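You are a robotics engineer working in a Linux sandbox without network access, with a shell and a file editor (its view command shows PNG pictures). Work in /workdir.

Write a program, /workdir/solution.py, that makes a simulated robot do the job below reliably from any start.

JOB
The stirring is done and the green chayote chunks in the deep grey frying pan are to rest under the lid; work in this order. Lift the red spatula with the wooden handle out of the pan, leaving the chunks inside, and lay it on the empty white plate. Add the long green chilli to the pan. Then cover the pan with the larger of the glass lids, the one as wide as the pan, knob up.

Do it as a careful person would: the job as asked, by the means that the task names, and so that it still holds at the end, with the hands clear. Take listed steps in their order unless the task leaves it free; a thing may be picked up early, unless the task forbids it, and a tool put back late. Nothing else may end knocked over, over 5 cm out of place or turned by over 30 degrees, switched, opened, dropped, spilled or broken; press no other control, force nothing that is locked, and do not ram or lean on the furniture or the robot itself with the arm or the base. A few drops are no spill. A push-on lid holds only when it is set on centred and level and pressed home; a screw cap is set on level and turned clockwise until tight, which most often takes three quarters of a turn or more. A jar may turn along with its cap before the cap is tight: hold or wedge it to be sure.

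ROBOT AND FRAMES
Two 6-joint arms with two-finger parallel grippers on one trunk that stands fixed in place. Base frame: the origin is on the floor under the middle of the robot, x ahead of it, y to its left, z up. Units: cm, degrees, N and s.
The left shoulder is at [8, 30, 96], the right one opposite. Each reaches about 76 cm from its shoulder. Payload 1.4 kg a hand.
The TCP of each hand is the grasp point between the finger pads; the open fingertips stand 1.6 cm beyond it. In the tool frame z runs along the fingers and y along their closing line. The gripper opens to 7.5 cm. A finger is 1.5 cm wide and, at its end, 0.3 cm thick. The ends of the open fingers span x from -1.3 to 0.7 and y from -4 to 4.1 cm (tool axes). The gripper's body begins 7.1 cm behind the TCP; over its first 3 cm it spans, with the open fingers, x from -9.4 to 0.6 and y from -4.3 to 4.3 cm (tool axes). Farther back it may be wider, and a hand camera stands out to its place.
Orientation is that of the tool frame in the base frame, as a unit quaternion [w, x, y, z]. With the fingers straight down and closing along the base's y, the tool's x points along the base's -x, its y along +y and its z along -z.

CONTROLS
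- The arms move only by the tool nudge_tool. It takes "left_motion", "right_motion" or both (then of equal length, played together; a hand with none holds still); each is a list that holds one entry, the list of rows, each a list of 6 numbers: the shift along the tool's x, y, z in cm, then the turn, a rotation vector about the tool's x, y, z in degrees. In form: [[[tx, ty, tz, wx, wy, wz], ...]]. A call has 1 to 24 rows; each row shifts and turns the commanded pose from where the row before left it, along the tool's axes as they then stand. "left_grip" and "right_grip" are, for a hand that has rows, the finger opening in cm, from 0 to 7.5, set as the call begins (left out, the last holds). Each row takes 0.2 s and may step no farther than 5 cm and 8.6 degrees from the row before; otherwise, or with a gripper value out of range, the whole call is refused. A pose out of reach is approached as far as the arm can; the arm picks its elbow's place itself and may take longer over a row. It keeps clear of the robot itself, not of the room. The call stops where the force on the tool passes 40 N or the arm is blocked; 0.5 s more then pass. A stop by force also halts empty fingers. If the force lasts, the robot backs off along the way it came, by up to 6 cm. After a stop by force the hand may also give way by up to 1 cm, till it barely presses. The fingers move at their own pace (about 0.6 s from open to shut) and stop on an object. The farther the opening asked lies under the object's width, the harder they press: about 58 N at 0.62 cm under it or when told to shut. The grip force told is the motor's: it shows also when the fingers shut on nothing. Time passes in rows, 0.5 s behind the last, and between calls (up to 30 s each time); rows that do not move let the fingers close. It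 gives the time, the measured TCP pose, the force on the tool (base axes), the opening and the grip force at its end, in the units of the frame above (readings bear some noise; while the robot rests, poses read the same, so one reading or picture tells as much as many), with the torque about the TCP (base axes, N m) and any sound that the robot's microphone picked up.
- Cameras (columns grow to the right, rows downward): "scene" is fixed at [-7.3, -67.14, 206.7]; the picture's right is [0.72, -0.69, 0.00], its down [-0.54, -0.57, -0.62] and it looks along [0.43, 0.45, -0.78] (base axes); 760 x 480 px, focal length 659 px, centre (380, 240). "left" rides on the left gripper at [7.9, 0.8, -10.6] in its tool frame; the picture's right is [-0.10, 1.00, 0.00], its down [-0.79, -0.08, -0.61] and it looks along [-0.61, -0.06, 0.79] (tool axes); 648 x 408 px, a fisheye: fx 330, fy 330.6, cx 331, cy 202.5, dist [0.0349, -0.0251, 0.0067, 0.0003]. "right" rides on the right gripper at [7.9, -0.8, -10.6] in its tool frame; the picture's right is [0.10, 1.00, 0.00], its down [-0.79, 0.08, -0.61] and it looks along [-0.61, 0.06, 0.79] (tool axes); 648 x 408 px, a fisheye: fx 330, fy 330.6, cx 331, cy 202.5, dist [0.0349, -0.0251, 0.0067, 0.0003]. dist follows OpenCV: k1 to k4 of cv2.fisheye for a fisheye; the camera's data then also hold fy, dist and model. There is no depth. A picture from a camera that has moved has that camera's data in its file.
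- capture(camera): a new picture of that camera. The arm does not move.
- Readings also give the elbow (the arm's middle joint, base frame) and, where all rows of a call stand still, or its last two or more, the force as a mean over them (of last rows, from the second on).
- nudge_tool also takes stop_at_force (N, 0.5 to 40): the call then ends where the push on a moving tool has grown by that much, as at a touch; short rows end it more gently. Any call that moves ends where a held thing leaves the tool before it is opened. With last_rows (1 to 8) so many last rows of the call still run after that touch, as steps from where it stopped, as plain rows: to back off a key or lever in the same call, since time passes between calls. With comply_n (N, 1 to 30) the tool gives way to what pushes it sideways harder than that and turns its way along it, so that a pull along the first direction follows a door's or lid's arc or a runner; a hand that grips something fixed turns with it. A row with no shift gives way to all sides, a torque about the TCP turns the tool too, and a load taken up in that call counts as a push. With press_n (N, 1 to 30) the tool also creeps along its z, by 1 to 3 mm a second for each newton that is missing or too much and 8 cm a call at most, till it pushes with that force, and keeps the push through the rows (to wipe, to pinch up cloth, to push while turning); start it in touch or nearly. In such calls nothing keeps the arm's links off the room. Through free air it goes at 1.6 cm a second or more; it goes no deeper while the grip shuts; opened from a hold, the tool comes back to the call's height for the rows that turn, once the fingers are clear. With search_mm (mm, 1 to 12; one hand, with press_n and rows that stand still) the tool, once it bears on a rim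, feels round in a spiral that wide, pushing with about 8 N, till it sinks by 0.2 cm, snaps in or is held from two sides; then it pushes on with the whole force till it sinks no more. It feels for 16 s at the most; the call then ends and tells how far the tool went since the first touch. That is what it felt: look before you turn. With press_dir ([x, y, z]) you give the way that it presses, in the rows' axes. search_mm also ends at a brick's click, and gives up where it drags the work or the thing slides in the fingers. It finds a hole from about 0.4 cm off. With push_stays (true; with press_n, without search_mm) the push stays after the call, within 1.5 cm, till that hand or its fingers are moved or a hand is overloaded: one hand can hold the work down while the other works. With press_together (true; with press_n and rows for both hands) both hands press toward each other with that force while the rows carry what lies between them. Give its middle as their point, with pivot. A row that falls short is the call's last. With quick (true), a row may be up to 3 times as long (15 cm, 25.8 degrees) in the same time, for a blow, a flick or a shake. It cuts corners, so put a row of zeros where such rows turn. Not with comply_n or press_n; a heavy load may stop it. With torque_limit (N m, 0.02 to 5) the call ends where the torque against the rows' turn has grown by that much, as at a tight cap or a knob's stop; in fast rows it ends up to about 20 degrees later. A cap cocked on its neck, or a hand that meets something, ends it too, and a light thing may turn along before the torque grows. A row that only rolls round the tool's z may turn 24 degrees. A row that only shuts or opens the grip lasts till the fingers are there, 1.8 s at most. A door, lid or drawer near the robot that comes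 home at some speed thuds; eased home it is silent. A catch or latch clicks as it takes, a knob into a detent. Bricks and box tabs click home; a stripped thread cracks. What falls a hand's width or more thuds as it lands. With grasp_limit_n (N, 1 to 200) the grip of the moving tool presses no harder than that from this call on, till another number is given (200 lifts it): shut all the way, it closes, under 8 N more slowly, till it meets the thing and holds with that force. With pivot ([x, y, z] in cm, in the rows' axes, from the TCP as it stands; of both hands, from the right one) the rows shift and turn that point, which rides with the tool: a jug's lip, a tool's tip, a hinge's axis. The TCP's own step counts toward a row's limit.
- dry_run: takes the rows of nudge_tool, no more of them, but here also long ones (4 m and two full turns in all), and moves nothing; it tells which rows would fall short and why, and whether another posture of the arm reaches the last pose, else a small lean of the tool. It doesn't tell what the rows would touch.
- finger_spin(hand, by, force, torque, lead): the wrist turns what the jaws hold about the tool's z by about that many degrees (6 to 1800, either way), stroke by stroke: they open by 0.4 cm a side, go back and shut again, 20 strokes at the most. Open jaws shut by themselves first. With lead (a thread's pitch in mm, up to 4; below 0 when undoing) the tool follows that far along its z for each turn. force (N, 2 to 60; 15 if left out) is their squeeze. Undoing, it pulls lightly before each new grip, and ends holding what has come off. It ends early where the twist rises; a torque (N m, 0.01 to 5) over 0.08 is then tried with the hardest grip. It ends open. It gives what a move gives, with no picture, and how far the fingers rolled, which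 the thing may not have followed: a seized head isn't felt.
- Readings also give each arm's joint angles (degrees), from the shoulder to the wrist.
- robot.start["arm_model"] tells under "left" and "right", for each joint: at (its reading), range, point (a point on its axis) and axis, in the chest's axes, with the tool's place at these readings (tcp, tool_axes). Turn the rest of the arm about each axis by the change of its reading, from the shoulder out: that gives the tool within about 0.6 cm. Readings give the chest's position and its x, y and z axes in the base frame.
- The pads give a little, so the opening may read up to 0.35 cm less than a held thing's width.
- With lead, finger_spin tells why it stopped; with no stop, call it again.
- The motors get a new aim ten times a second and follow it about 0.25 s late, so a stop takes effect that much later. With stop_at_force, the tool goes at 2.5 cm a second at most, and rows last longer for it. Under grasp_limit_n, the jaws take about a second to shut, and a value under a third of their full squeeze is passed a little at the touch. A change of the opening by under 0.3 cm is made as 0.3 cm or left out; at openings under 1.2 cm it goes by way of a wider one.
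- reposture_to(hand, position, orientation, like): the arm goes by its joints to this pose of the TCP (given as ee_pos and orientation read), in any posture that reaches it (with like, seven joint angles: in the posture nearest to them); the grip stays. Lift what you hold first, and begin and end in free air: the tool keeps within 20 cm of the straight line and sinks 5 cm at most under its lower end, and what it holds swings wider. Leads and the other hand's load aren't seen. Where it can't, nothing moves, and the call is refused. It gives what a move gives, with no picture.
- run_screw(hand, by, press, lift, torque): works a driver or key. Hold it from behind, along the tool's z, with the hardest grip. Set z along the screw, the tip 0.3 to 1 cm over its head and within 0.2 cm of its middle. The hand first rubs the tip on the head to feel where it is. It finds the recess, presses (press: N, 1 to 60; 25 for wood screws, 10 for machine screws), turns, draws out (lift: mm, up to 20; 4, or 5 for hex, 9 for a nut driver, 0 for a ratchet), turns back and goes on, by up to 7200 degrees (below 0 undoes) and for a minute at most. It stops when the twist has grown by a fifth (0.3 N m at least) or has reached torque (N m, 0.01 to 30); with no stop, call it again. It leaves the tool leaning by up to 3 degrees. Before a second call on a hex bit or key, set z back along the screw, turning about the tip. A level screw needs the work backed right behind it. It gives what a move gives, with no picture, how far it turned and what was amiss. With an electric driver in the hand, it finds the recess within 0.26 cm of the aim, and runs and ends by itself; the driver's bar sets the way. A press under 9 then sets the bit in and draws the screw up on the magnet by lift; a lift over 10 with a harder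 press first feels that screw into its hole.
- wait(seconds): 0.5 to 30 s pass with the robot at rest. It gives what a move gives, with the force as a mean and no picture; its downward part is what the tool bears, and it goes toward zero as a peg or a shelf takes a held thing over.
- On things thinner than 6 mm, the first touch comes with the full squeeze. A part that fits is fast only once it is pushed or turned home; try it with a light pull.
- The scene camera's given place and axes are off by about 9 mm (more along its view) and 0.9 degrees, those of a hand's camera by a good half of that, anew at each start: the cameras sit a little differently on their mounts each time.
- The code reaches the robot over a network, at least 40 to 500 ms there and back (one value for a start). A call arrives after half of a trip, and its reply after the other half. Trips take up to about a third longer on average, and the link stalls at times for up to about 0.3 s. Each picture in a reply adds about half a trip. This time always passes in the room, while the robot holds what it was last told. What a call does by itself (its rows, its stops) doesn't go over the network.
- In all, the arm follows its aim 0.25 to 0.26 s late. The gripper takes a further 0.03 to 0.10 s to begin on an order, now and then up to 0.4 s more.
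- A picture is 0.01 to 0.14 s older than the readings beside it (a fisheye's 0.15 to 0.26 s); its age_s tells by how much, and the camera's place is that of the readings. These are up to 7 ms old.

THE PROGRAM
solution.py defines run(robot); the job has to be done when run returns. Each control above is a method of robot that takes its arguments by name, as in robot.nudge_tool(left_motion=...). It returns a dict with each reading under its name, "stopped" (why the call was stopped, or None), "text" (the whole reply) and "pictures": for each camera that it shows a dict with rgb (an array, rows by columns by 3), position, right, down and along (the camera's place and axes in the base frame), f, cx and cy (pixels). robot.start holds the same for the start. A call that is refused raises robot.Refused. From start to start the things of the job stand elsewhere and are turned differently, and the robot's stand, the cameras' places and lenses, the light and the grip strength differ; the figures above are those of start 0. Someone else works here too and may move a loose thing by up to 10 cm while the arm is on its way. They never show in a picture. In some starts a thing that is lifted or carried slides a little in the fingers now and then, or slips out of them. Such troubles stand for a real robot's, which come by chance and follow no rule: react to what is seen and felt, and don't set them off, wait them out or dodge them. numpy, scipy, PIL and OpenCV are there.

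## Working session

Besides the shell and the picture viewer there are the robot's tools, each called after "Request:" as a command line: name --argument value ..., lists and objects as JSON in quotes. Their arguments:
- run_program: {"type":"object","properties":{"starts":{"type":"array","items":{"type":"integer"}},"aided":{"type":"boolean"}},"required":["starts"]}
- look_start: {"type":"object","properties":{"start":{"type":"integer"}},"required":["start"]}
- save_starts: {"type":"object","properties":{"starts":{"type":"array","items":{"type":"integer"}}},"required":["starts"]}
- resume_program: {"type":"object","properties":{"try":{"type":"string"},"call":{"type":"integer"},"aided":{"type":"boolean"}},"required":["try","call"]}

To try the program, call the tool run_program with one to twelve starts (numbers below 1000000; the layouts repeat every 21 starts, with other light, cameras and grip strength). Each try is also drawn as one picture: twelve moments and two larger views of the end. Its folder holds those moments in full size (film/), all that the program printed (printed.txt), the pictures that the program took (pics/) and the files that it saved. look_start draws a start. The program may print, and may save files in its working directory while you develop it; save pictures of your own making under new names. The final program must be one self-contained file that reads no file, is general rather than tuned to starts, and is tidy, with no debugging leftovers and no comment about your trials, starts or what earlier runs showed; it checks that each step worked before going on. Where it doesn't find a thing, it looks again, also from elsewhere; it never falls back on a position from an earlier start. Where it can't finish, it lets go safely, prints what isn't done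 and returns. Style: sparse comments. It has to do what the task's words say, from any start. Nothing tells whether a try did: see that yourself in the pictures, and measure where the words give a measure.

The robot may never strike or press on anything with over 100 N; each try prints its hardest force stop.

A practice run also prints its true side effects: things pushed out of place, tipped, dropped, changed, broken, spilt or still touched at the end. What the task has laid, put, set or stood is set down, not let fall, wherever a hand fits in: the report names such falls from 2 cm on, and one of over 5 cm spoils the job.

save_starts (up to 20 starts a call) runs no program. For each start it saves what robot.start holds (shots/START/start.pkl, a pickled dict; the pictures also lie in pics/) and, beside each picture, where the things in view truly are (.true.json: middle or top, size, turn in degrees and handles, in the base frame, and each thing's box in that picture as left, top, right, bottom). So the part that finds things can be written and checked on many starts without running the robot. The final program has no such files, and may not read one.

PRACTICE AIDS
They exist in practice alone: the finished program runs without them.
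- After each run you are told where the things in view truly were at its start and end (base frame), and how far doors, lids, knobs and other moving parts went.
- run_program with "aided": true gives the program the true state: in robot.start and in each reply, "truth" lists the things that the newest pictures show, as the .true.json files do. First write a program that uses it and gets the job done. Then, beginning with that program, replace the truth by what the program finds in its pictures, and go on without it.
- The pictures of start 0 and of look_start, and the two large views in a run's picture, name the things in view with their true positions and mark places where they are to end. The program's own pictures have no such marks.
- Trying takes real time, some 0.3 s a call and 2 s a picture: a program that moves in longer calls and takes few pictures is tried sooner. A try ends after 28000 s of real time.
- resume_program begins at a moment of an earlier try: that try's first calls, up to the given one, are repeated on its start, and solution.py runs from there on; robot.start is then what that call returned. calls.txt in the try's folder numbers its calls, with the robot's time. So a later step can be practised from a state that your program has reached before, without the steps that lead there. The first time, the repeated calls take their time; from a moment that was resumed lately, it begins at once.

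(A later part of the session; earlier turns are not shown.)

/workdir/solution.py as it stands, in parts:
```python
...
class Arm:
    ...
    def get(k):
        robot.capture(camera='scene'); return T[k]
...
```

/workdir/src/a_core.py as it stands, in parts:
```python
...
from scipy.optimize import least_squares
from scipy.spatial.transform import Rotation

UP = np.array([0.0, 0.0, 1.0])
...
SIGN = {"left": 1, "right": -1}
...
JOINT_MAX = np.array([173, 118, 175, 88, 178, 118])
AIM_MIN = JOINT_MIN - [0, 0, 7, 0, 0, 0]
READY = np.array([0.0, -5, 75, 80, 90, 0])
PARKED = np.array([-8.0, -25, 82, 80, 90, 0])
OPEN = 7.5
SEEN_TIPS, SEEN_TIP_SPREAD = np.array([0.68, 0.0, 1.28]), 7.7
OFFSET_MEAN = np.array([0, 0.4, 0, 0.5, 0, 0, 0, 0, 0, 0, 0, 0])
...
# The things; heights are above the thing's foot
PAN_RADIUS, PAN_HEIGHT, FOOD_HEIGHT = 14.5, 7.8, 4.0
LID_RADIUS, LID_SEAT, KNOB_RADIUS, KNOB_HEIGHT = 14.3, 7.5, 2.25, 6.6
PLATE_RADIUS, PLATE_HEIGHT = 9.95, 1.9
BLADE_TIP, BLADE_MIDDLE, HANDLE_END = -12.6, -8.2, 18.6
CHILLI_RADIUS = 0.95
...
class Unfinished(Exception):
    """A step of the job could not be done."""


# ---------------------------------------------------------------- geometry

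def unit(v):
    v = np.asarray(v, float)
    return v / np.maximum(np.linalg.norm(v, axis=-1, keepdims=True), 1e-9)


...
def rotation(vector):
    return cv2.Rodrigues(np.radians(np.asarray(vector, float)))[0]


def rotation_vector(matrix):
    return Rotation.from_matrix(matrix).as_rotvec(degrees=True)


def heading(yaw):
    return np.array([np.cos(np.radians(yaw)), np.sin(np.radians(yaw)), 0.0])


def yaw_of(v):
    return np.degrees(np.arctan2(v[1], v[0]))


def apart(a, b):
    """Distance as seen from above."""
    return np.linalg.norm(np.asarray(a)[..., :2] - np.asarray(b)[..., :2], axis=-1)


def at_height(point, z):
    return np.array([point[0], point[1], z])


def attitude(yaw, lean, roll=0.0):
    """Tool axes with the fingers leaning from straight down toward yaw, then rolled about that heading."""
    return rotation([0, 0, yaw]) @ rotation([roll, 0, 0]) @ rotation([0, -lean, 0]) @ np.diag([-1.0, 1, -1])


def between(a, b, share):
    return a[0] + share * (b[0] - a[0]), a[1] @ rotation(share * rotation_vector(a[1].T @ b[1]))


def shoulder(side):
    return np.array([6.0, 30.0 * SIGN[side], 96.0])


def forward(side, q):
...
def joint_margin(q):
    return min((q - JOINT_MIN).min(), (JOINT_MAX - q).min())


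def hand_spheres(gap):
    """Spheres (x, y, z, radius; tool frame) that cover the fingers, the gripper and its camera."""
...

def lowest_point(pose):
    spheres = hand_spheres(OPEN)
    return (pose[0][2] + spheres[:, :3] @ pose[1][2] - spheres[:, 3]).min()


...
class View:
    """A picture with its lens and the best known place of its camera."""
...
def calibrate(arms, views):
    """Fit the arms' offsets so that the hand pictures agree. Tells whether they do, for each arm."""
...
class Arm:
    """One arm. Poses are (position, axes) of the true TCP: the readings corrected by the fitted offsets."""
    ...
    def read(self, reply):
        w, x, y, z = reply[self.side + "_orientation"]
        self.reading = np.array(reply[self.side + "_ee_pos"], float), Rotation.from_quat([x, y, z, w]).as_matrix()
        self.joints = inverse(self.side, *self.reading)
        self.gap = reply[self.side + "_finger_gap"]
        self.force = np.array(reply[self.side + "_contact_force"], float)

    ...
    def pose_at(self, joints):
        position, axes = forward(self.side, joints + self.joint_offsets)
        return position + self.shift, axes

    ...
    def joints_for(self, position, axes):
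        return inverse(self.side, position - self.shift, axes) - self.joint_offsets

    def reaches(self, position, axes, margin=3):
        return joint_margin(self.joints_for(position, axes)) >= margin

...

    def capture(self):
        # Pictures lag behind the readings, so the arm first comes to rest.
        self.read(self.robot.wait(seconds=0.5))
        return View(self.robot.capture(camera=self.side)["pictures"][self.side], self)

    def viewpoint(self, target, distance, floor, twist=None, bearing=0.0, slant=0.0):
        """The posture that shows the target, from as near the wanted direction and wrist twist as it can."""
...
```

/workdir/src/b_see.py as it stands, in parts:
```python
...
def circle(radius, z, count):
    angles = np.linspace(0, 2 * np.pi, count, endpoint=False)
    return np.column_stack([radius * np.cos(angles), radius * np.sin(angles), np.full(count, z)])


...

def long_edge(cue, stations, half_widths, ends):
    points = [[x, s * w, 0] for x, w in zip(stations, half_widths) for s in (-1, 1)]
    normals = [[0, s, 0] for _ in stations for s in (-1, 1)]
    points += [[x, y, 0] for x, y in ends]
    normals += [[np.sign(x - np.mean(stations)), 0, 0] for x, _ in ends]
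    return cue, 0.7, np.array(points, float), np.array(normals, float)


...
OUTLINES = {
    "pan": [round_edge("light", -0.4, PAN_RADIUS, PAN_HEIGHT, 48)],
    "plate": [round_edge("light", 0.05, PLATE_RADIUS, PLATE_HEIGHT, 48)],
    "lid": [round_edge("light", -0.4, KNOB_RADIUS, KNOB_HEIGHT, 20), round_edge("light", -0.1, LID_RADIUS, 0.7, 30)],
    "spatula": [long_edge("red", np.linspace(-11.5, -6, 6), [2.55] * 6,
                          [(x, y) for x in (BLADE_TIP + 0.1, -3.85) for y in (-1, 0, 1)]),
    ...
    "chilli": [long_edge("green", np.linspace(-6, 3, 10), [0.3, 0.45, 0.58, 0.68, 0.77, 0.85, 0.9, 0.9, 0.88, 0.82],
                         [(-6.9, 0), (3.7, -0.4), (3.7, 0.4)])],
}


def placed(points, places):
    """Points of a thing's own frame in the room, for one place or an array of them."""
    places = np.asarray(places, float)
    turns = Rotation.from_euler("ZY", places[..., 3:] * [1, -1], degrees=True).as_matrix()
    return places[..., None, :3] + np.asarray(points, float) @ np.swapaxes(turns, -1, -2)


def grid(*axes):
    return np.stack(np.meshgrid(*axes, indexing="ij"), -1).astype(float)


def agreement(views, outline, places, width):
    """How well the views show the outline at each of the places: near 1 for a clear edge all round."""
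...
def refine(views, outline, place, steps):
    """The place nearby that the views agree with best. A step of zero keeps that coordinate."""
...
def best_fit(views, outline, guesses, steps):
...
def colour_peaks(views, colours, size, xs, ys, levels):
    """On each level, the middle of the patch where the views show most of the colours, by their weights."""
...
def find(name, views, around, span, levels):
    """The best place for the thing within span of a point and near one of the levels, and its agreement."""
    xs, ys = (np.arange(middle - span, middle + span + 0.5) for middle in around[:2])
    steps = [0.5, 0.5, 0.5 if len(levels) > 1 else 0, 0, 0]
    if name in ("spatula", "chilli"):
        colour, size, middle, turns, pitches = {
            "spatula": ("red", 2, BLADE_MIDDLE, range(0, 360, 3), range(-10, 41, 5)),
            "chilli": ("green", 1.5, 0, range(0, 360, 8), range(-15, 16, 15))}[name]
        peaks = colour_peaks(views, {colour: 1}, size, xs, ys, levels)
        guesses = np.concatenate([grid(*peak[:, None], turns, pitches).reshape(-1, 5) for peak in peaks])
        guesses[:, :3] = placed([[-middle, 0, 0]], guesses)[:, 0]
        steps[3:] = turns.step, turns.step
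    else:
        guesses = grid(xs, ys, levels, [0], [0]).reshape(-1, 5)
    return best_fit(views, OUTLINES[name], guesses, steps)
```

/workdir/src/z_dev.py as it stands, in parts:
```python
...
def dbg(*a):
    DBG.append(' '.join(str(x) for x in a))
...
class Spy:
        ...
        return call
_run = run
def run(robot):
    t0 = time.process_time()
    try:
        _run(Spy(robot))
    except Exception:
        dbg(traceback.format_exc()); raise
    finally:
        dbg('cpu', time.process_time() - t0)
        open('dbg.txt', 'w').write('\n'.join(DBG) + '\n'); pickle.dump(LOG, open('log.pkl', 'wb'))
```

```bash
cd /workdir && python - <<'EOF'
s=open('src/a_core.py').read()
s=s.replace('''from scipy.spatial.transform import Rotation
''','''from scipy.spatial import cKDTree
from scipy.spatial.transform import Rotation
''')
s=s.replace('''READY = np.array([0.0, -5, 75, 80, 90, 0])
''','')
s=s.replace('''OPEN = 7.5
''','''GIVE = np.array([0, 0.0035, 0.0060, 0.033, 0, 0])  # degrees for each N cm
OPEN = 7.5
''')
s=s.replace('''    """A step of the job could not be done."""
''','''    """A step of the job could not be done."""


class Mishap(Exception):
    """Something went wrong that another attempt may put right."""
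''')
s=s.replace('''def lowest_point(pose):
    spheres = hand_spheres(OPEN)
''','''def lowest_point(pose, gap=OPEN):
    spheres = hand_spheres(gap)
''')
a=s.index('    def reaches(self'); b=s.index('    def capture(self)')
s=s[:a]+'''    def reaches(self, position, axes):
        return joint_margin(self.joints_for(position, axes)) >= 3

    def over(self, position, axes, z, leeway=10):
        """The point at height z over position, drawn toward the robot as far as the reach needs."""
        points = (at_height(position, z) - [back, 0, 0] for back in np.arange(0, leeway + 0.1, 0.5))
        return next((point for point in points if self.reaches(point, axes)), None)

    @property
    def pose(self):
        return self.pose_at(self.joints)

    def follow(self, path, grip=None, rest=0, **options):
        """Run through the postures of path, one a row."""
        aims = [self.aim] + [np.clip(q - self.sag, AIM_MIN, JOINT_MAX) for q in path]
        poses = [forward(self.side, q) for q in aims + aims[-1:] * rest]
        rows = [np.r_[a[1].T @ (b[0] - a[0]), rotation_vector(a[1].T @ b[1])].tolist()
                for a, b in zip(poses, poses[1:])]
        if grip is not None:
            options[self.side + "_grip"] = float(grip)
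        for first in range(0, len(rows), 24):
            reply = self.robot.nudge_tool(**{self.side + "_motion": [rows[first:first + 24]]}, **options)
            self.read(reply)
            if reply["stopped"] or "out of reach" in reply["text"]:
                self.aim, self.sag = self.joints, np.zeros(6)
                raise Mishap(reply["stopped"] or f"the {self.side} arm fell short")
        # The next move makes up for what load and friction have left over.
        self.aim = aims[-1]
        self.sag = 0.4 * self.sag + 0.6 * (self.joints - self.aim)

    def eased(self, posture, speed):
        """Postures along posture(0..1) that start and end gently and move at most speed cm a row."""
        fine = [forward(self.side, posture(s)) for s in np.linspace(0, 1, 17)]
        steps = max(max(np.linalg.norm(b[0] - a[0]), np.linalg.norm(rotation_vector(a[1].T @ b[1])) / 1.9)
                    for a, b in zip(fine, fine[1:])) * 16 / speed
        pace = np.ones(1) if steps < 0.4 else np.r_[0.4, np.ones(int(np.ceil(max(steps - 0.8, 0)))), 0.4]
        return [posture(s) for s in np.cumsum(pace) / pace.sum()]

    def swing(self, joints, floor, **options):
        """Go by the joints, in an arch high enough to keep the hand above floor."""
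        start = self.aim + self.sag
        floor = min(floor, lowest_point(self.pose_at(start)), lowest_point(self.pose_at(joints))) - 0.3

        def posture(share):
            return start + share * (joints - start) - [0, arch * np.sin(np.pi * share), 0, 0, 0, 0]

        for arch in range(0, 40, 3):
            if all(lowest_point(self.pose_at(posture(s))) > floor for s in np.linspace(0, 1, 15)):
                break
        self.follow(self.eased(posture, 4.0), **options)

    def move(self, position, axes, speed=2.5, **options):
        start, goal = self.pose_at(self.aim + self.sag), (np.asarray(position, float), axes)

        def posture(share):
            return np.clip(self.joints_for(*between(start, goal, share)), AIM_MIN, JOINT_MAX)

        self.follow(self.eased(posture, speed), **options)

    def settle(self, position, axes, tolerance=0.25, speed=1.2):
        """Move and correct. Gives the distance that is left."""
        for _ in range(4):
            self.move(position, axes, speed)
            miss = np.linalg.norm(self.pose[0] - position)
            if miss < tolerance:
                break
        return miss

    def re_aim(self, aim):
        """Change what the arm bears, not where it is."""
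        start, posture, self.sag = self.aim, self.joints, np.zeros(6)
        self.follow(self.eased(lambda s: start + s * (aim - start), 0.8))
        self.sag = posture - self.aim

    def take_weight(self, newtons):
        height = forward(self.side, self.joints)[0][2]
        levers = np.degrees([height - forward(self.side, self.joints + turn)[0][2] for turn in np.eye(6)])
        self.re_aim(self.joints - newtons * levers * GIVE)

    def grip(self, opening, force=200, rows=7):
        self.follow([], grip=opening, rest=rows, grasp_limit_n=force)

'''+s[b:]
s=s.replace('''LID_RADIUS, LID_SEAT, KNOB_RADIUS, KNOB_HEIGHT = 14.3, 7.5, 2.25, 6.6
''','''LID_RADIUS, LID_SEAT, LID_WEIGHT = 14.3, 7.5, 9.0
KNOB_RADIUS, KNOB_HEIGHT = 2.25, 6.7
''')
s=s.replace('''PAN_RADIUS, PAN_HEIGHT, FOOD''','''USUAL_WORKTOP = 90.0
PAN_RADIUS, PAN_HEIGHT, FOOD''')
open('src/a_core.py','w').write(s)

s=open('src/b_see.py').read()
s=s.replace('def long_edge(cue, stations, half_widths, ends):','def long_edge(cue, contrast, stations, half_widths, ends, z=0.0):')
s=s.replace('[[x, s * w, 0] for x, w','[[x, s * w, z] for x, w').replace('[[x, y, 0] for x, y in ends]','[[x, y, z] for x, y in ends]').replace('return cue, 0.7, np','return cue, contrast, np')
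for c in('red','wood','green'): s=s.replace(f'long_edge("{c}", ',f'long_edge("{c}", 0.7, ')
s=s.replace('''[(-6.9, 0), (3.7, -0.4), (3.7, 0.4)])],
}
''','''[(-6.9, 0), (3.7, -0.4), (3.7, 0.4)])],
}
PAN_HANDLE = [long_edge("light", -0.4, np.linspace(22, 33, 8), [1.6] * 8, [(35.5, 0)], z=9.0)]
LEAST_AGREEMENT = {"pan": 0.25, "plate": 0.3, "lid": 0.2, "spatula": 0.35, "chilli": 0.25}
''')
s=s.replace('''    return best_fit(views, OUTLINES[name], guesses, steps)
''','''    place, score = best_fit(views, OUTLINES[name], guesses, steps)
    if name == "lid":
        # The glass's edge tells the lid's size, but only the knob is sharp enough to place it.
        place = refine(views, OUTLINES[name][:1], place, steps)[0]
    if name == "pan":
        turned = grid(*place[:3, None], range(0, 360, 2), [0]).reshape(-1, 5)
        place = turned[agreement(views, PAN_HANDLE, turned, 1.0).argmax()]
    return place, score
''')
open('src/b_see.py','w').write(s)
EOF
cat > src/c_job.py <<'EOF'


# ---------------------------------------------------------------- the job

# Points on each thing's surface, to keep the hands off it.
SURFACES = {
    "pan": np.vstack([circle(r, z, 90) for r, z in ((12, 1), (13.2, 3), (13.9, 5), (14.2, 6.5), (14.4, PAN_HEIGHT))]
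                     + [circle(r, PAN_HEIGHT, 90)[40:51] for r in (15.6, 16.8)]
                     + [np.linspace([15, y, PAN_HEIGHT], [35.5, y, 10.3], 21) for y in (-1.5, 1.5)]),
    "plate": circle(PLATE_RADIUS, PLATE_HEIGHT, 60),
    "lid": np.vstack([circle(r, z, 90) for r, z in ((LID_RADIUS, 1), (11, 2.4), (7, 3.4), (KNOB_RADIUS, 7.3))]),
    "spatula": np.vstack([edge[2] for edge in OUTLINES["spatula"]]),
    "chilli": OUTLINES["chilli"][0][2],
}
# Heights over the worktop at which a thing's origin may lie
HEIGHTS = {"pan": [0], "plate": [0], "lid": range(9), "spatula": range(10), "chilli": range(1, 9)}
# Finger opening to take a thing, and the least and most while it is held
OPENINGS = {"spatula": (3.8, 0.25, 1.9), "chilli": (4.2, 0.7, 2.3), "lid": (OPEN, 3.9, 5.0)}
# Distance, slant and bearing of the views that place a thing; wrist twist and distance of those that calibrate
LOOKS = ((36, 0, 0), (33, 35, -60), (33, 35, 60))
CALIBRATION_LOOKS = ((110, 42), (110, 28), (55, 38), (0, 42), (-55, 30), (-110, 40))
WORK_MIDDLE = np.array([55.0, 0.0])


class Cook:
    def __init__(self, robot):
        self.robot = robot
        self.left, self.right = Arm(robot, "left"), Arm(robot, "right")
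        self.worktop = USUAL_WORKTOP
        self.scene_shift = np.zeros(3)
        self.places = {}
        self.held = None

    # ---- moving about

    @property
    def floor(self):
        """The height above which a hand clears everything on the worktop."""
        lid = self.places["lid"][2] if "lid" in self.places else self.worktop
        return max(self.worktop + 11.5, lid + KNOB_HEIGHT + 2)

    def above(self, arm, position, axes, rise=0.0):
        return arm.over(position, axes, position[2] + max(rise, self.floor - lowest_point((position, axes))))

    def withdraw(self, arm):
        position, axes = arm.pose
        lack = self.floor - lowest_point(arm.pose)
        if lack > 0.5:
            clear = self.above(arm, position, axes)
            arm.move(position + [-4, 0, lack] if clear is None else clear, axes, 2.0)

    def park(self, arm):
        if np.abs(arm.joints - PARKED).max() > 5:
            self.withdraw(arm)
            arm.swing(PARKED, self.floor, grip=OPEN)

    def choose(self, arm, name, options):
        """Of (cost, position, axes), the pose that is cheapest once reach and room for the hand are counted."""
        others = cKDTree(np.vstack([placed(SURFACES[n], place) for n, place in self.places.items() if n != name]))
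        spheres = hand_spheres(OPENINGS[name][0])
        best, least = None, np.inf
        for cost, position, axes in sorted(options, key=lambda option: option[0]):
            if cost >= least:
                break
            if not (arm.reaches(position, axes) and arm.reaches(position + 2 * UP, axes)):
                continue
            middles = position + spheres[:, :3] @ axes.T
            room = min((others.query(middles)[0] - spheres[:, 3]).min(), middles[0, 2] - spheres[0, 3] - self.worktop)
            cost += 12 * max(0, 1.5 - room) ** 2
            if cost < least and room > -0.5 and self.above(arm, position, axes) is not None:
                best, least = (position, axes), cost
        if best is None:
            raise Mishap(f"no way to reach with the {name}")
        return best

    # ---- looking

    def scene(self):
        view = View(self.robot.capture(camera="scene")["pictures"]["scene"])
        view.eye += self.scene_shift
        return view

    def look(self, arm, target, distance, **direction):
        """A list of the view of the target; empty where the arm finds no place to look from."""
        for farther in (0, 8, 16, 24):
            joints = arm.viewpoint(np.asarray(target[:3]), distance + farther, self.floor + 2.5, **direction)
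            if joints is not None:
                arm.swing(joints, self.floor + 1, grip=OPEN)
                return [arm.capture()]
        return []

    def look_round(self, arm, target):
        self.withdraw(arm)
        return [view for distance, slant, bearing in LOOKS
                for view in self.look(arm, target, distance, slant=slant, bearing=bearing)]

    def spot(self, name, views, around, span):
        """Note the thing's place if the views show it, and tell whether they do."""
        if not views:
            return False
        place, score = find(name, views, around, span, self.worktop + np.array(HEIGHTS[name]))
        if score >= LEAST_AGREEMENT[name]:
            self.places[name] = place
        return score >= LEAST_AGREEMENT[name]

    def hints(self, arm, name):
        """Where to look for a thing: where it was last seen, where the scene camera shows it, then all about."""
        if name in self.places:
            yield self.places[name][:3]
        yield find(name, [self.scene()], WORK_MIDDLE, 60, [self.worktop + min(HEIGHTS[name])])[0][:3]
        for x, y in ((52, 25), (52, 0), (52, 50), (68, 15), (68, 40)):
            yield np.array([x, y * SIGN[arm.side], self.worktop])

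    def locate(self, arm, name):
        """Place the thing from new views, and give these."""
        middle = {"lid": KNOB_HEIGHT, "pan": PAN_HEIGHT}.get(name, 0) * UP
        for hint in self.hints(arm, name):
            for _ in range(2):
                views = self.look_round(arm, hint + middle)
                if not self.spot(name, views, hint, 25):
                    break
                if apart(self.places[name], hint) < 12:
                    return views
                hint = self.places[name][:3]
        raise Unfinished(f"the {name} was not found")

    def still_there(self, name, view):
        place, score = refine([view], OUTLINES[name][:1] if name == "lid" else OUTLINES[name],
                              self.places[name], [0.5, 0.5, 0, 0, 0])
        return score >= LEAST_AGREEMENT[name] and apart(place, self.places[name]) < 1.0

    def survey(self):
        """Calibrate the arms on the food in the pan, and note where the things are."""
        for arm in (self.left, self.right):
            position, axes = arm.pose
            arm.move([min(position[0], 32), position[1], self.worktop + 11], axes, 4.0)
            arm.swing(PARKED, self.floor)
        scene = self.scene()
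        views = []
        for _ in range(3):
            area = np.arange(25.0, 85), np.arange(-60.0, 60), [self.worktop + FOOD_HEIGHT]
            food = colour_peaks([scene] + views, {"food": 1, "red": 1, "wood": -0.5}, 7, *area)[0]
            views = []
            for arm in (self.left, self.right):
                for twist, distance in CALIBRATION_LOOKS:
                    views += self.look(arm, food + 2 * UP, distance, twist=twist)
                views += self.look(arm, [WORK_MIDDLE[0], 30 * SIGN[arm.side], self.worktop], 42)
                self.park(arm)
            agreed = calibrate([self.left, self.right], views)
            pan, score = find("pan", views, food, 12, USUAL_WORKTOP + np.arange(-6, 7))
            if agreed and score >= LEAST_AGREEMENT["pan"]:
                break
            scene = self.scene()
        else:
            raise Unfinished("the pan was not found")
        self.places["pan"], self.worktop = pan, pan[2]
        for name in ("plate", "lid"):
            place, score = find(name, views, pan, 60, [self.worktop])
            if score >= LEAST_AGREEMENT[name] / 2:
                self.places[name] = place
        self.spot("chilli", views, pan, 50)
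        if self.spot("spatula", views, pan, 25):
            spatula = self.places["spatula"]
            nearby = spatula + grid(range(-7, 8), range(-7, 8), [0], [0], [0]).reshape(-1, 5)
            seen, score = best_fit([scene], OUTLINES["spatula"], nearby, [0.5, 0.5, 0, 0, 0])
            if score >= LEAST_AGREEMENT["spatula"]:
                self.scene_shift = (spatula - seen)[:3]

    # ---- picking up and setting down

    def reach_for(self, arm, name, options):
        """Bring the open fingers round the thing, following it if it is moved meanwhile. Gives the pose."""
        for _ in range(3):
            position, axes = self.choose(arm, name, options())
            arm.swing(arm.joints_for(self.above(arm, position, axes), axes), self.floor, grip=OPENINGS[name][0])
            if self.still_there(name, arm.capture()):
                break
            self.locate(arm, name)
        else:
            raise Mishap(f"the {name} does not stay where it was seen")
        arm.move(position + 1.5 * UP - 2 * axes[:, 2], axes)
        if arm.settle(position, axes) > 1.2:
            raise Mishap(f"the fingers did not get to the {name}")
        return position, axes

    def take(self, arm, name, force):
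        arm.grip(0, force)
        self.held = arm, name, arm.pose
        if not self.holds():
            self.let_go()
            raise Mishap(f"the fingers missed the {name}")

    def holds(self):
        arm, name, _ = self.held
        return OPENINGS[name][1] < arm.gap < OPENINGS[name][2]

    def carry(self, position, axes, tolerance=1.0, speed=2.0):
        arm, name, _ = self.held
        if position is None:
            raise Mishap(f"the {name} cannot be lifted clear")
        miss = arm.settle(position, axes, tolerance, speed)
        if arm.gap < 0.25:
            raise Mishap(f"the {name} slipped out")
        if miss > tolerance + 1.2:
            raise Mishap(f"the {name} is caught on something")

    def lower(self, position, axes):
        for height in (1.5, 0.7, 0):
            self.held[0].move(position + height * UP, axes, 1.0)

    def let_go(self):
        arm, name, _ = self.held
        arm.re_aim(arm.joints)
        self.held = None
        arm.grip(min(arm.gap + 2.2, OPEN), rows=5)

    def recover(self):
        """After a mishap: put back what is still in the hand, and get both hands clear."""
        if self.held:
            arm, name, (position, axes) = self.held
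            if arm.gap < 0.25:
                self.places[name][:2] = arm.pose[0][:2]
            else:
                if apart(arm.pose[0], position) > 3:
                    self.withdraw(arm)
                    arm.move(at_height(position, arm.pose[0][2]), axes, 2.0)
                self.lower(position, axes)
            self.let_go()
        for arm in (self.left, self.right):
            self.park(arm)

    def has_moved(self, name, other):
        """Whether the plate or the pan has left its noted place, asking one camera after the other."""
        place = self.places[name]
        for camera in (lambda: [self.held[0].capture()], lambda: [self.scene()],
                       lambda: self.look(other, place, 45, slant=45)):
            views = camera()
            if views:
                seen, score = find(name, views, place, 13, [place[2]])
                if score >= LEAST_AGREEMENT[name] and apart(seen, place) < 2:
                    return False
                if score >= 1.5 * LEAST_AGREEMENT[name]:
                    self.places[name] = seen
                    return True
        return False

    # ---- the spatula

    def spatula_grasps(self):
        place = self.places["spatula"]
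        for along, turn, lean, roll in itertools.product((0.3, 2.5), (0, 180), range(0, 51, 3), range(-45, 46, 3)):
            axes = attitude(place[3] + turn, lean, roll)
            position = self.off_worktop(placed([[along, 0, -0.1]], place)[0], axes, "spatula")
            yield abs(roll) + 0.1 * abs(lean - 25) + 4 * along, position, axes

    def off_worktop(self, position, axes, name):
        return position + UP * max(0, self.worktop + 0.1 - lowest_point((position, axes), OPENINGS[name][0]))

    def spatula_rests(self, grasp, on_edge):
        """Ways to lay the spatula across the plate, with its handle away from the pan and the back of the worktop."""
        plate = self.places["plate"]
        frame = (placed(np.eye(3), self.places["spatula"]) - self.places["spatula"][:3]).T
        in_hand = frame.T @ grasp
        skew = np.degrees(np.arctan2(in_hand[1, 2], -in_hand[2, 2]))
        roll = 40 * np.sign(skew) - skew if on_edge else -skew / 2
        away = yaw_of(unit(plate[:3] - self.places["pan"][:3]) + [1, 0, 0])
        for turn, pitch in itertools.product(range(-180, 180, 10), (0, -8, 8)):
            axes = rotation([0, 0, away + turn]) @ rotation([0, pitch, 0]) @ rotation([roll, 0, 0]) @ in_hand
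            yield 0.2 * abs(turn) + abs(pitch), plate[:3] + (PLATE_HEIGHT + (1.3 if on_edge else 0.5)) * UP, axes

    def move_spatula(self):
        arm = self.right
        self.locate(arm, "plate")
        self.locate(arm, "spatula")
        position, grasp = self.reach_for(arm, "spatula", self.spatula_grasps)
        # Fingers that meet the flat handle askew would turn it on its edge if they pressed hard.
        self.take(arm, "spatula", 25 if abs(grasp[2, 1]) < 0.3 else 7)
        self.carry(position + 2 * UP, grasp, 1.5, 1.0)
        self.carry(self.above(arm, position, grasp, 8), grasp, speed=1.5)
        height = arm.pose[0][2]
        for _ in range(3):
            position, axes = self.choose(arm, "spatula", self.spatula_rests(grasp, arm.gap < 0.75))
            self.carry(arm.over(position, axes, height), axes, 1.5)
            self.carry(position + 5 * UP, axes)
            if not self.has_moved("plate", self.left):
                break
        self.lower(position, axes)
        self.let_go()
        self.places["spatula"][:3] = position
        self.park(self.left)

    def spatula_on_plate(self):
        views = self.locate(self.right, "spatula")
        if apart(self.places["spatula"], self.places["plate"]) > 20:
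            return False
        if not self.spot("plate", views, self.places["plate"], 13):
            self.locate(self.right, "plate")
        spatula, plate = self.places["spatula"], self.places["plate"]
        return apart(spatula, plate) < 5 and apart(placed([[3, 0, 0]], spatula)[0], plate) < 7

    # ---- the chilli

    def chilli_grasps(self):
        place = self.places["chilli"]
        for along, turn, lean, roll in itertools.product((0, -2, 2), (0, 180), range(0, 51, 5), range(-40, 41, 4)):
            axes = attitude(place[3] + turn, lean, roll)
            position = self.off_worktop(placed([[along, 0, 0]], place)[0], axes, "chilli")
            yield abs(roll) + 0.3 * abs(lean - 25) + 4 * abs(along), position, axes

    def chilli_rests(self, grasp):
        """Ways to lay the chilli on the food, clear of the pan's wall."""
        pan, chilli = self.places["pan"], self.places["chilli"]
        ends = (placed([[-7, 0, 0], [0, 0, 0], [5.3, 0, 0]], chilli) - grasp[0]) @ grasp[1]
        outward = yaw_of(pan[:3] - shoulder("right"))
        for short, turn, lean, roll in itertools.product((0, 2, 4, 6, 7.5), range(-60, 61, 15), range(10, 56, 5),
                                                         range(-30, 31, 10)):
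            axes = attitude(outward + turn, lean, roll)
            points = pan[:3] - short * heading(outward) + (FOOD_HEIGHT + CHILLI_RADIUS) * UP + (ends - ends[1]) @ axes.T
            if apart(points, pan).max() < PAN_RADIUS - 3:
                cost = 4 * abs(points[0, 2] - points[2, 2]) + 0.3 * abs(roll) + 0.03 * abs(turn) + 0.5 * short
                yield cost, points[1] - axes @ ends[1], axes

    def move_chilli(self):
        arm = self.right
        self.locate(arm, "chilli")
        self.reach_for(arm, "chilli", self.chilli_grasps)
        self.take(arm, "chilli", 12)
        grasp = arm.pose
        self.carry(self.above(arm, *grasp), grasp[1], speed=1.5)
        for _ in range(3):
            position, axes = self.choose(arm, "chilli", self.chilli_rests(grasp))
            self.carry(self.above(arm, position, axes), axes)
            if not self.has_moved("pan", self.left):
                break
        self.lower(position, axes)
        self.let_go()
        self.places["chilli"][:3] = position
        self.park(self.left)

    def chilli_in_pan(self):
        self.spot("pan", self.locate(self.right, "chilli"), self.places["pan"], 13)
        chilli, pan = self.places["chilli"], self.places["pan"]
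        return apart(placed([[-6, 0, 0], [4, 0, 0]], chilli), pan).max() < PAN_RADIUS

    # ---- the lid

    def knob_grasp(self, foot, lean, turn=0):
        """The pose that has the knob well within the finger pads, for a lid whose foot is there."""
        axes = attitude(yaw_of(foot - shoulder("left")) + turn, lean)
        return foot + KNOB_HEIGHT * UP + axes @ [0.5, 0, 0.3], axes

    def lid_seat(self, lean, turn=0):
        return self.knob_grasp(self.places["pan"][:3] + LID_SEAT * UP, lean, turn)

    def lid_grasps(self):
        for lean, turn in itertools.product(range(30, 67, 2), range(-45, 46, 15)):
            seat, axes = self.lid_seat(lean)
            if self.left.reaches(seat + LID_CLEARANCE * UP, axes):
                yield lean + 0.2 * abs(turn), *self.knob_grasp(self.places["lid"][:3], lean, turn)

    def move_lid(self):
        arm = self.left
        self.park(self.right)
        self.locate(arm, "lid")
        position, axes = self.reach_for(arm, "lid", self.lid_grasps)
        lean = np.degrees(np.arccos(-axes[2, 2]))
        self.take(arm, "lid", 200)
        arm.take_weight(LID_WEIGHT)
        height = self.lid_seat(lean)[0][2] + LID_CLEARANCE
        self.carry(position + 2 * UP, axes, 1.5, 0.8)
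        self.carry(arm.over(position, axes, height), axes, 0.7, 1.2)
        for _ in range(3):
            position, axes = self.lid_seat(lean)
            self.carry(arm.over(position, axes, height), axes, 0.5)
            if not self.has_moved("pan", self.right):
                break
        self.lower(position, axes)
        arm.move(position - 0.7 * UP, axes, 1.0)
        self.let_go()
        self.places["lid"][:3] = self.places["pan"][:3] + LID_SEAT * UP
        self.park(self.right)

    def lid_on_pan(self):
        self.locate(self.left, "lid")
        lid, pan = self.places["lid"], self.places["pan"]
        return apart(lid, pan) < 1.3 and abs(lid[2] - pan[2] - LID_SEAT) < 1.2

    # ---- all together

    def attempt(self, action, check):
        reason = "it did not end up where it should"
        for _ in range(5):
            try:
                action()
                if check():
                    return
            except (Mishap, self.robot.Refused) as mishap:
                reason = str(mishap)
                print("Trying again:", reason)
                self.get_clear()
        raise Unfinished(reason)

    def get_clear(self):
        for _ in range(4):
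            try:
                return self.recover()
            except (Mishap, self.robot.Refused) as mishap:
                print("While getting clear:", mishap)


LID_CLEARANCE = 3.5


def run(robot):
    cook = Cook(robot)
    steps = [("find the pan", cook.survey, lambda: True),
             ("lay the spatula on the plate", cook.move_spatula, cook.spatula_on_plate),
             ("add the chilli to the pan", cook.move_chilli, cook.chilli_in_pan),
             ("cover the pan with the large lid", cook.move_lid, cook.lid_on_pan)]
    try:
        while steps:
            cook.attempt(*steps[0][1:])
            steps.pop(0)
        print("The spatula is on the plate, the chilli is in the pan and the lid is on.")
    except Unfinished as reason:
        print(f"Not done: {'; '.join(step[0] for step in steps)} ({reason}).")
    finally:
        cook.get_clear()
EOF
python - <<'EOF'
s=open('/workdir/src/z_dev.py').read()
s=s.replace("_run = run\n",'''SPY = []
def true_place(name):
    T = SPY[0].T
    if name not in T: return None
    t = T[name]; c = np.array(t['centre'])
    if name == 'pan': return np.r_[at_height(c - 9.4 * heading(t['yaw']), 90), t['yaw'], 0]
    if name == 'plate': return np.r_[c[:2], t['foot_top_z'][0], 0, 0]
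    if name == 'lid': return np.r_[np.array(t['handles'][0]) - 6.6 * UP, 0, 0]
    if name == 'spatula':
        d = unit(np.array(t['handles'][0]) - c); return np.r_[c - 3 * d, yaw_of(d), np.degrees(np.arcsin(d[2]))]
    return np.r_[c + heading(t['yaw']), t['yaw'], 0]
_find = find
def find(name, views, *a):
    p, s = _find(name, views, *a); t = true_place(name); e = ''
    if t is not None:
        e = p - t; e[3] = (e[3] + 180) % 360 - 180
    dbg('FIND', name, ''.join(v.arm.side[0] if v.arm else 's' for v in views), p, 'score', round(float(s), 2), 'err', e)
    return p, s
def traced(cls, name, show=None):
    f = getattr(cls, name)
    def g(self, *a, **k):
        if not show: dbg('>', name, *[x for x in a if isinstance(x, str)])
        try:
            r = f(self, *a, **k)
        except Exception as e:
            dbg('EXC', name, repr(e)); raise
        if show: dbg(name.upper(), *show(self, a, r))
        return r
    setattr(cls, name, g)
for n in 'survey move_spatula move_chilli move_lid spatula_on_plate chilli_in_pan lid_on_pan recover let_go lower take'.split():
    if hasattr(Cook, n): traced(Cook, n)
def att(axes):
    a = Rotation.from_matrix(axes @ np.diag([-1., 1, -1])).as_euler('ZXY', degrees=True); return np.round([a[0], -a[2], a[1]])
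traced(Cook, 'choose', lambda s, a, r: (a[1], r[0], 'ylr', att(r[1]), np.round(a[0].joints_for(*r))))
traced(Cook, 'reach_for', lambda s, a, r: (a[1], a[0].pose[0], a[0].pose[0] - r[0]))
traced(Cook, 'carry', lambda s, a, r: (s.held[0].pose[0] - a[0], 'sag', s.held[0].sag))
traced(Cook, 'has_moved', lambda s, a, r: (a[0], r))
def _st(s, a, r):
    p, sc = refine([a[1]], OUTLINES[a[0]][:1] if a[0] == 'lid' else OUTLINES[a[0]], s.places[a[0]], [.5, .5, 0, 0, 0]); return a[0], r, (p - s.places[a[0]])[:2], round(sc, 2)
traced(Cook, 'still_there', _st)
_run = run
''').replace("        _run(Spy(robot))","        SPY.append(Spy(robot)); _run(SPY[0])")
open('/workdir/src/z_dev.py','w').write(s)
EOF
cat > mk.sh <<'EOF'
#!/bin/sh
cd /workdir; cat src/a_core.py src/b_see.py src/c_job.py $1 > solution.py; python -c "import solution"; rm -rf __pycache__
EOF
chmod +x mk.sh; ./mk.sh src/z_dev.py; df -h /workdir | tail -1; du -sh runs
```

```text
/dev/vda        252G  2.5G   79G   4% /
745M	runs
```

Request:
run_program --starts '[0,3,20]' --aided true

```text
start 0: the program ran to its end; ended at 324 s after 181 calls; force stops 0; side effects: none; picture: runs/009_start0/film.png
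truly, at the start (base frame, cm): red silicone spatula middle [52.9, 10.3, 97.0], turned -90.0 degrees; side plate middle [52.6, -35.6, 91.0], turned 30.0 degrees; chilli middle [50.0, -12.0, 91.1], turned 0.0 degrees; deep frying pan middle [60.7, 12.4, 95.1], turned 35.0 degrees; glass pan lid middle [54.0, 40.0, 93.7], turned -90.0 degrees; chayote chunk middle [48.0, 16.4, 92.1], turned 172.0 degrees; chayote chunk middle [46.9, 14.1, 92.3], turned 171.0 degrees; chayote chunk middle [45.5, 11.8, 91.9], turned 171.0 degrees; chayote chunk middle [42.7, 9.2, 92.0], turned 171.0 degrees; chayote chunk middle [44.1, 9.9, 92.1], turned 172.0 degrees; chayote chunk middle [52.1, 17.9, 92.0], turned 171.0 degrees; chayote chunk middle [50.2, 15.1, 92.4], turned 171.0 degrees; chayote chunk middle [46.8, 9.7, 91.8], turned 171.0 degrees; chayote chunk middle [42.3, 6.4, 92.0], turned 174.0 degrees; chayote chunk middle [48.8, 11.1, 92.2], turned 171.0 degrees; chayote chunk middle [45.7, 7.8, 92.1], turned 174.0 degrees
truly, at the end (base frame, cm): red silicone spatula middle [54.7, -37.6, 92.6], turned 141.0 degrees; side plate middle [52.6, -35.6, 91.0], turned 30.0 degrees; chilli middle [50.1, 3.9, 94.3], turned 90.0 degrees; deep frying pan middle [60.8, 12.3, 95.1], turned 35.0 degrees; glass pan lid middle [53.9, 6.9, 101.7], turned -128.0 degrees; chayote chunk middle [48.1, 16.4, 92.0], turned 172.0 degrees; chayote chunk middle [47.0, 14.1, 92.2], turned 171.0 degrees; chayote chunk middle [45.6, 11.8, 91.9], turned 171.0 degrees; chayote chunk middle [42.7, 9.2, 91.9], turned 170.0 degrees; chayote chunk middle [44.2, 9.9, 92.1], turned 172.0 degrees; chayote chunk middle [52.2, 17.8, 91.9], turned 171.0 degrees; chayote chunk middle [50.3, 15.1, 92.3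], turned 171.0 degrees; chayote chunk middle [42.3, 6.5, 92.0], turned 174.0 degrees; chayote chunk middle [46.9, 9.6, 91.8], turned 171.0 degrees; chayote chunk middle [48.9, 11.1, 92.2], turned 171.0 degrees; chayote chunk middle [45.8, 7.8, 92.1], turned 174.0 degrees
truly, parts that move: middle burner knob turns from 0 (shut) to 170 (open) degrees: 0 at the start, 0 to 0 on the way, 0 at the end; left burner knob turns from 0 (shut) to 170 (open) degrees: 0 at the start, 0 to 0 on the way, 0 at the end; right burner knob turns from 0 (shut) to 170 (open) degrees: 0 at the start, 0 to 0 on the way, 0 at the end; kitchen scale tare button slides from 0 (shut) to 2 (open) mm: -0 at the start, -0 to -0 on the way, -0 at the end
The spatula is on the plate, the chilli is in the pan and the lid is on.

start 3: the program ran to its end; ended at 445 s after 230 calls; force stops 0; side effects: none; picture: runs/009_start3/film.png
truly, at the start (base frame, cm): red silicone spatula middle [57.9, 0.3, 97.0], turned -90.0 degrees; side plate middle [57.1, -40.2, 91.0], turned 37.0 degrees; chilli middle [55.0, -22.0, 91.1], turned 0.0 degrees; deep frying pan middle [65.7, 2.4, 95.1], turned 35.0 degrees; glass pan lid middle [59.0, 30.0, 93.7], turned -90.0 degrees; chayote chunk middle [53.0, 6.4, 92.1], turned 172.0 degrees; chayote chunk middle [57.1, 7.9, 92.0], turned 171.0 degrees; chayote chunk middle [62.1, -12.5, 92.4], turned 173.0 degrees; chayote chunk middle [51.9, 4.1, 92.3], turned 171.0 degrees; chayote chunk middle [55.5, -5.4, 91.9], turned 171.0 degrees; chayote chunk middle [55.2, 5.1, 92.4], turned 171.0 degrees; chayote chunk middle [63.0, -11.9, 92.3], turned 173.0 degrees; chayote chunk middle [50.5, 1.8, 91.9], turned 171.0 degrees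; chayote chunk middle [59.3, 6.9, 91.9], turned 172.0 degrees; chayote chunk middle [63.0, -9.4, 92.0], turned 170.0 degrees; chayote chunk middle [53.8, 1.1, 92.2], turned 171.0 degrees
truly, at the end (base frame, cm): red silicone spatula middle [59.3, -38.5, 92.6], turned -172.0 degrees; side plate middle [57.1, -40.2, 91.0], turned 37.0 degrees; chilli middle [53.7, -3.5, 94.3], turned -30.0 degrees; deep frying pan middle [65.8, 2.3, 95.1], turned 35.0 degrees; glass pan lid middle [57.8, -2.7, 101.6], turned -123.0 degrees; chayote chunk middle [51.9, -11.6, 92.1], turned 172.0 degrees; chayote chunk middle [48.3, -7.8, 92.4], turned 174.0 degrees; chayote chunk middle [50.5, -8.9, 91.7], turned 171.0 degrees; chayote chunk middle [56.1, -12.7, 92.1], turned 163.0 degrees; chayote chunk middle [47.3, -3.5, 92.0], turned 174.0 degrees
truly, parts that move: middle burner knob turns from 0 (shut) to 170 (open) degrees: 0 at the start, 0 to 0 on the way, 0 at the end; left burner knob turns from 0 (shut) to 170 (open) degrees: 0 at the start, 0 to 0 on the way, 0 at the end; right burner knob turns from 0 (shut) to 170 (open) degrees: 0 at the start, 0 to 0 on the way, 0 at the end; kitchen scale tare button slides from 0 (shut) to 2 (open) mm: -0 at the start, -0 to -0 on the way, -0 at the end
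Trying again: the fingers did not get to the lid
Trying again: no way to reach with the lid
Trying again: no way to reach with the lid
Trying again: no way to reach with the lid
Not done: cover the pan with the large lid (no way to reach with the lid).

start 20: the program ran to its end; ended at 419 s after 206 calls; force stops 0; side effects: none; picture: runs/009_start20/film.png
truly, at the start (base frame, cm): red silicone spatula middle [57.9, 10.3, 97.0], turned -90.0 degrees; side plate middle [58.9, -29.3, 91.0], turned 16.0 degrees; chilli middle [55.0, -12.0, 91.1], turned 0.0 degrees; deep frying pan middle [65.7, 12.4, 95.1], turned 35.0 degrees; glass pan lid middle [59.0, 40.0, 93.7], turned -90.0 degrees; chayote chunk middle [53.0, 16.4, 92.1], turned 172.0 degrees; chayote chunk middle [51.9, 14.1, 92.3], turned 171.0 degrees; chayote chunk middle [50.5, 11.8, 91.9], turned 171.0 degrees; chayote chunk middle [57.1, 17.9, 92.0], turned 171.0 degrees; chayote chunk middle [55.2, 15.1, 92.4], turned 171.0 degrees; chayote chunk middle [47.7, 9.2, 92.0], turned 171.0 degrees; chayote chunk middle [49.1, 9.9, 92.1], turned 172.0 degrees; chayote chunk middle [53.8, 11.1, 92.2], turned 171.0 degrees; chayote chunk middle [51.8, 9.7, 91.8], turned 171.0 degrees; chayote chunk middle [47.3, 6.4, 92.0], turned 174.0 degrees; chayote chunk middle [50.7, 7.8, 92.1], turned 174.0 degrees
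truly, at the end (base frame, cm): red silicone spatula middle [59.9, -27.7, 92.6], turned -157.0 degrees; side plate middle [58.9, -29.3, 91.0], turned 16.0 degrees; chilli middle [53.4, 4.5, 93.8], turned 85.0 degrees; deep frying pan middle [65.9, 12.2, 95.1], turned 34.0 degrees; glass pan lid middle [57.6, 7.0, 101.7], turned -124.0 degrees; chayote chunk middle [47.8, 9.3, 91.9], turned 170.0 degrees; chayote chunk middle [53.2, 16.4, 92.0], turned 171.0 degrees; chayote chunk middle [52.1, 14.1, 92.2], turned 171.0 degrees; chayote chunk middle [50.7, 11.8, 91.8], turned 171.0 degrees; chayote chunk middle [49.2, 10.0, 92.1], turned 172.0 degrees; chayote chunk middle [47.4, 6.5, 92.0], turned 174.0 degrees; chayote chunk middle [55.3, 15.0, 92.3], turned 171.0 degrees; chayote chunk middle [57.3, 17.8, 91.9], turned 171.0 degrees; chayote chunk middle [52.0, 9.6, 91.7], turned 171.0 degrees; chayote chunk middle [53.9, 11.1, 92.2], turned 171.0 degrees; chayote chunk middle [50.9, 7.9, 92.0], turned 174.0 degrees
truly, parts that move: middle burner knob turns from 0 (shut) to 170 (open) degrees: 0 at the start, 0 to 0 on the way, 0 at the end; left burner knob turns from 0 (shut) to 170 (open) degrees: 0 at the start, 0 to 0 on the way, 0 at the end; right burner knob turns from 0 (shut) to 170 (open) degrees: 0 at the start, 0 to 0 on the way, 0 at the end; kitchen scale tare button slides from 0 (shut) to 2 (open) mm: -0 at the start, -0 to -0 on the way, -0 at the end
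Trying again: stopped in row 4 (left hand): the held thing left the tool; the commanded pose is now the measured one
The spatula is on the plate, the chilli is in the pan and the lid is on.
```

```bash
cd /workdir && grep -v '^  #' runs/009_start0/dbg.txt | cut -c1-150; awk '/move_lid/{f=1} f' runs/009_start0/dbg.txt | grep '^  #' | grep -v 'capture [a-z]* $' | cut -c1-170
```

```text
> survey
FIND pan lllllllrrrrrrr [53.38  7.12 89.75 36.    0.  ] score 0.4 err [ 0.38  0.12 -0.25  1.    0.  ]
FIND plate lllllllrrrrrrr [ 52.94 -36.12  89.75   0.     0.  ] score 0.5 err [ 0.34 -0.52 -0.25  0.    0.  ]
FIND lid lllllllrrrrrrr [54.31 40.12 89.75  0.    0.  ] score 0.31 err [ 0.31  0.12 -0.25  0.    0.  ]
FIND chilli lllllllrrrrrrr [ 51.25 -12.44  90.5   -0.96   5.  ] score 0.65 err [ 0.25 -0.44 -0.59 -0.96  5.  ]
FIND spatula lllllllrrrrrrr [53.04  7.37 96.21 88.86  9.11] score 0.73 err [ 0.18  0.03 -0.27 -0.47 -0.9 ]
> move_spatula
FIND plate rrr [ 52.87 -35.94  89.75   0.     0.  ] score 0.67 err [ 0.27 -0.34 -0.25  0.    0.  ]
FIND spatula rrr [53.1   7.2  96.55 89.61 11.11] score 0.86 err [ 0.24 -0.15  0.07  0.28  1.1 ]
CHOOSE spatula [53.11  7.51 96.51] ylr [ 90.  33. -24.] [ 39.  51.  42.  48.  80. -52.]
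STILL_THERE spatula True [-0.38  0.  ] 0.89
REACH_FOR spatula [52.93  7.4  96.55] [-0.17 -0.12  0.04]
> take spatula
CARRY [ 0.04 -0.16 -0.4 ] sag [-0.1  -0.34 -0.4   0.49  0.13  0.06]
CARRY [ 0.04 -0.11 -0.1 ] sag [-0.46  0.63 -0.35  0.81 -0.44 -0.48]
CHOOSE spatula [ 52.87 -35.94  92.15] ylr [-41.  22. -13.] [ -1.  47.  52.  71. 115.  36.]
CARRY [0.07 0.37 0.25] sag [-0.1   0.08  0.1   0.28 -0.4  -0.54]
CARRY [0.05 0.11 0.21] sag [-0.01 -0.64  1.17 -0.49 -0.39 -0.54]
FIND plate r [ 50.62 -48.13  89.75   0.     0.  ] score 0.29 err [ -1.98 -12.53  -0.25   0.     0.  ]
FIND plate s [ 56.12 -48.81  89.75   0.     0.  ] score 0.24 err [  3.52 -13.21  -0.25   0.     0.  ]
FIND plate l [ 61.75 -30.93  89.75   0.     0.  ] score 0.27 err [ 9.15  4.67 -0.25  0.    0.  ]
HAS_MOVED plate False
> lower
> let_go
> spatula_on_plate
FIND spatula rrr [ 52.68 -35.98  92.12 321.    -0.39] score 0.86 err [ 0.3  -0.28 -0.47  0.38 -0.39]
FIND plate rrr [ 52.87 -35.88  89.75   0.     0.  ] score 0.47 err [ 0.27 -0.28 -0.25  0.    0.  ]
> move_chilli
FIND chilli rrr [ 51.18 -12.19  90.88   0.96   6.  ] score 0.83 err [ 0.18 -0.19 -0.22  0.96  6.  ]
CHOOSE chilli [ 51.18 -12.19  91.53] ylr [ 1. 25.  0.] [ 23.  37.  71.  49. 101.  22.]
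STILL_THERE chilli True [0.25 0.12] 0.89
REACH_FOR chilli [ 51.13 -12.12  91.62] [-0.05  0.06  0.09]
> take chilli
CARRY [ 0.17 -0.07 -0.35] sag [ 0.12 -0.94  0.75 -0.38 -0.12  0.15]
CHOOSE chilli [49.95  4.68 95.36] ylr [ 98.  20. -20.] [ 40.  50.  41.  61.  85. -58.]
CARRY [ 0.41 -0.23 -0.18] sag [-0.11 -0.3  -0.18  0.05  0.12  0.2 ]
FIND pan r [52.56  7.24 89.75 34.    0.  ] score 0.26 err [-0.43  0.24 -0.25 -1.    0.  ]
HAS_MOVED pan False
> lower
> let_go
> chilli_in_pan
FIND chilli rrr [50.32  4.74 94.32 95.04 -3.8 ] score 0.81 err [ 0.23 -0.16  0.02  4.04 -3.8 ]
FIND pan rrr [53.81  6.93 89.75 36.    0.  ] score 0.38 err [ 0.82 -0.07 -0.25  1.    0.  ]
> move_lid
FIND lid lll [54.25 40.12 89.81  0.    0.  ] score 0.47 err [ 0.25  0.12 -0.19  0.    0.  ]
CHOOSE lid [54.06 40.08 95.96] ylr [12. 40.  0.] [-12.  22.  89.  29.  90.   1.]
STILL_THERE lid True [0.62 0.31] 0.56
REACH_FOR lid [54.09 40.04 96.19] [ 0.03 -0.03  0.23]
> take lid
CARRY [-0.41 -0.05 -0.81] sag [0.06 1.66 2.48 3.77 0.27 0.05]
CARRY [-0.02 -0.01 -0.14] sag [0.11 1.97 2.05 4.22 0.42 0.14]
CARRY [-0.02  0.18 -0.02] sag [-0.13  1.72  2.5   4.04  0.    0.19]
FIND pan l [54.    5.62 89.75 38.    0.  ] score 0.28 err [ 1.01 -1.39 -0.25  3.    0.  ]
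HAS_MOVED pan False
> lower
> let_go
> lid_on_pan
FIND lid lll [54.19  7.   96.81  0.    0.  ] score 0.33 err [ 0.49  0.   -1.19  0.    0.  ]
> recover
cpu 24.772073324
  #141 t253.5 r19 [27.34, -32.93, 117.99] F [1 1 3] g 7.5 0 
  #142 t258.1 l19 [46.66, 36.85, 117.47] F [ 2 -1  2] g 7.5 0 
  #145 t261.6 l7 [45.82, 45.61, 113.65] F [-1 -1 -1] g 7.5 0 
  #148 t266.1 l12 [48.72, 28.15, 111.28] F [-1  3  0] g 7.5 0 
  #151 t273.9 l24 [53.57, 39.85, 102.94] F [4 1 2] g 7.5 0 
  #152 t274.7 l1 [53.81, 40.05, 102.94] F [-4 -1 -2] g 7.5 0 
  #155 t277.4 l3 [53.01, 39.8, 98.34] F [6 1 2] g 7.5 0 
  #156 t278.8 l4 [53.89, 39.88, 97.08] F [-2 -1  1] g 7.5 0 
  #157 t279.9 l2 [54.07, 39.87, 96.45] F [-3  0  1] g 7.5 0 
  #158 t282.1 l7 [54.05, 39.95, 96.46] F [-5 -1  0] g 4.5 58 
  #159 t284.4 l8 [54.11, 39.98, 96.63] F [-3  0 -7] g 4.5 57 
  #160 t285.9 l4 [53.62, 39.85, 97.4] F [ -4  -1 -10] g 4.5 58  | lid [53.4, 39.8, 94.4] y-90 t2 z90.2
  #161 t288.6 l10 [53.94, 39.88, 107.02] F [-12  -3 -15] g 4.5 58  | lid [53.7, 39.8, 104.1] y-90 t1 z100.1
  #162 t292.8 l18 [53.53, 7.1, 107.17] F [ 2  0 -6] g 4.5 58  | lid [53.5, 7.1, 104.1] y-128 t1 z100.2
  #165 t295.7 l4 [53.85, 6.88, 104.85] F [ 9 -4 -1] g 4.5 57  | lid [53.9, 6.9, 101.8] y-127 t2 z97.5
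  #166 t296.7 l2 [53.76, 6.95, 104.75] F [ 9 -6  2] g 4.5 58  | lid [53.8, 7.0, 101.7] y-128 t3 z97.0
  #167 t298.0 l3 [53.8, 7.0, 104.67] F [ 2 -1 -2] g 4.5 58 
  #168 t299.2 l3 [53.82, 6.85, 104.62] F [ 5 -2  3] g 4.5 58  | chilli [50.1, 3.9, 94.3] y90 t49 z92.5
  #169 t300.9 l5 [53.84, 6.96, 104.53] F [ 2 -1  2] g 4.5 58 
  #170 t303.4 l5 [53.86, 7.0, 104.52] F [ 1 -1  1] g 6.7 0 
  #171 t304.6 l3 [53.74, 6.96, 108.18] F [-6  4 -3] g 6.7 0 
  #172 t309.1 l18 [41.68, 10.05, 122.15] F [ 4 -7  6] g 7.5 0 
  #175 t312.2 l5 [46.5, 15.56, 119.73] F [ 6 -4  7] g 7.5 0 
  #178 t316.2 l9 [40.65, 3.82, 119.05] F [ 1  3 -2] g 7.5 0 
  #181 t323.9 l24 [27.21, 32.94, 117.55] F [ 1 -3  0] g 7.5 0 
```

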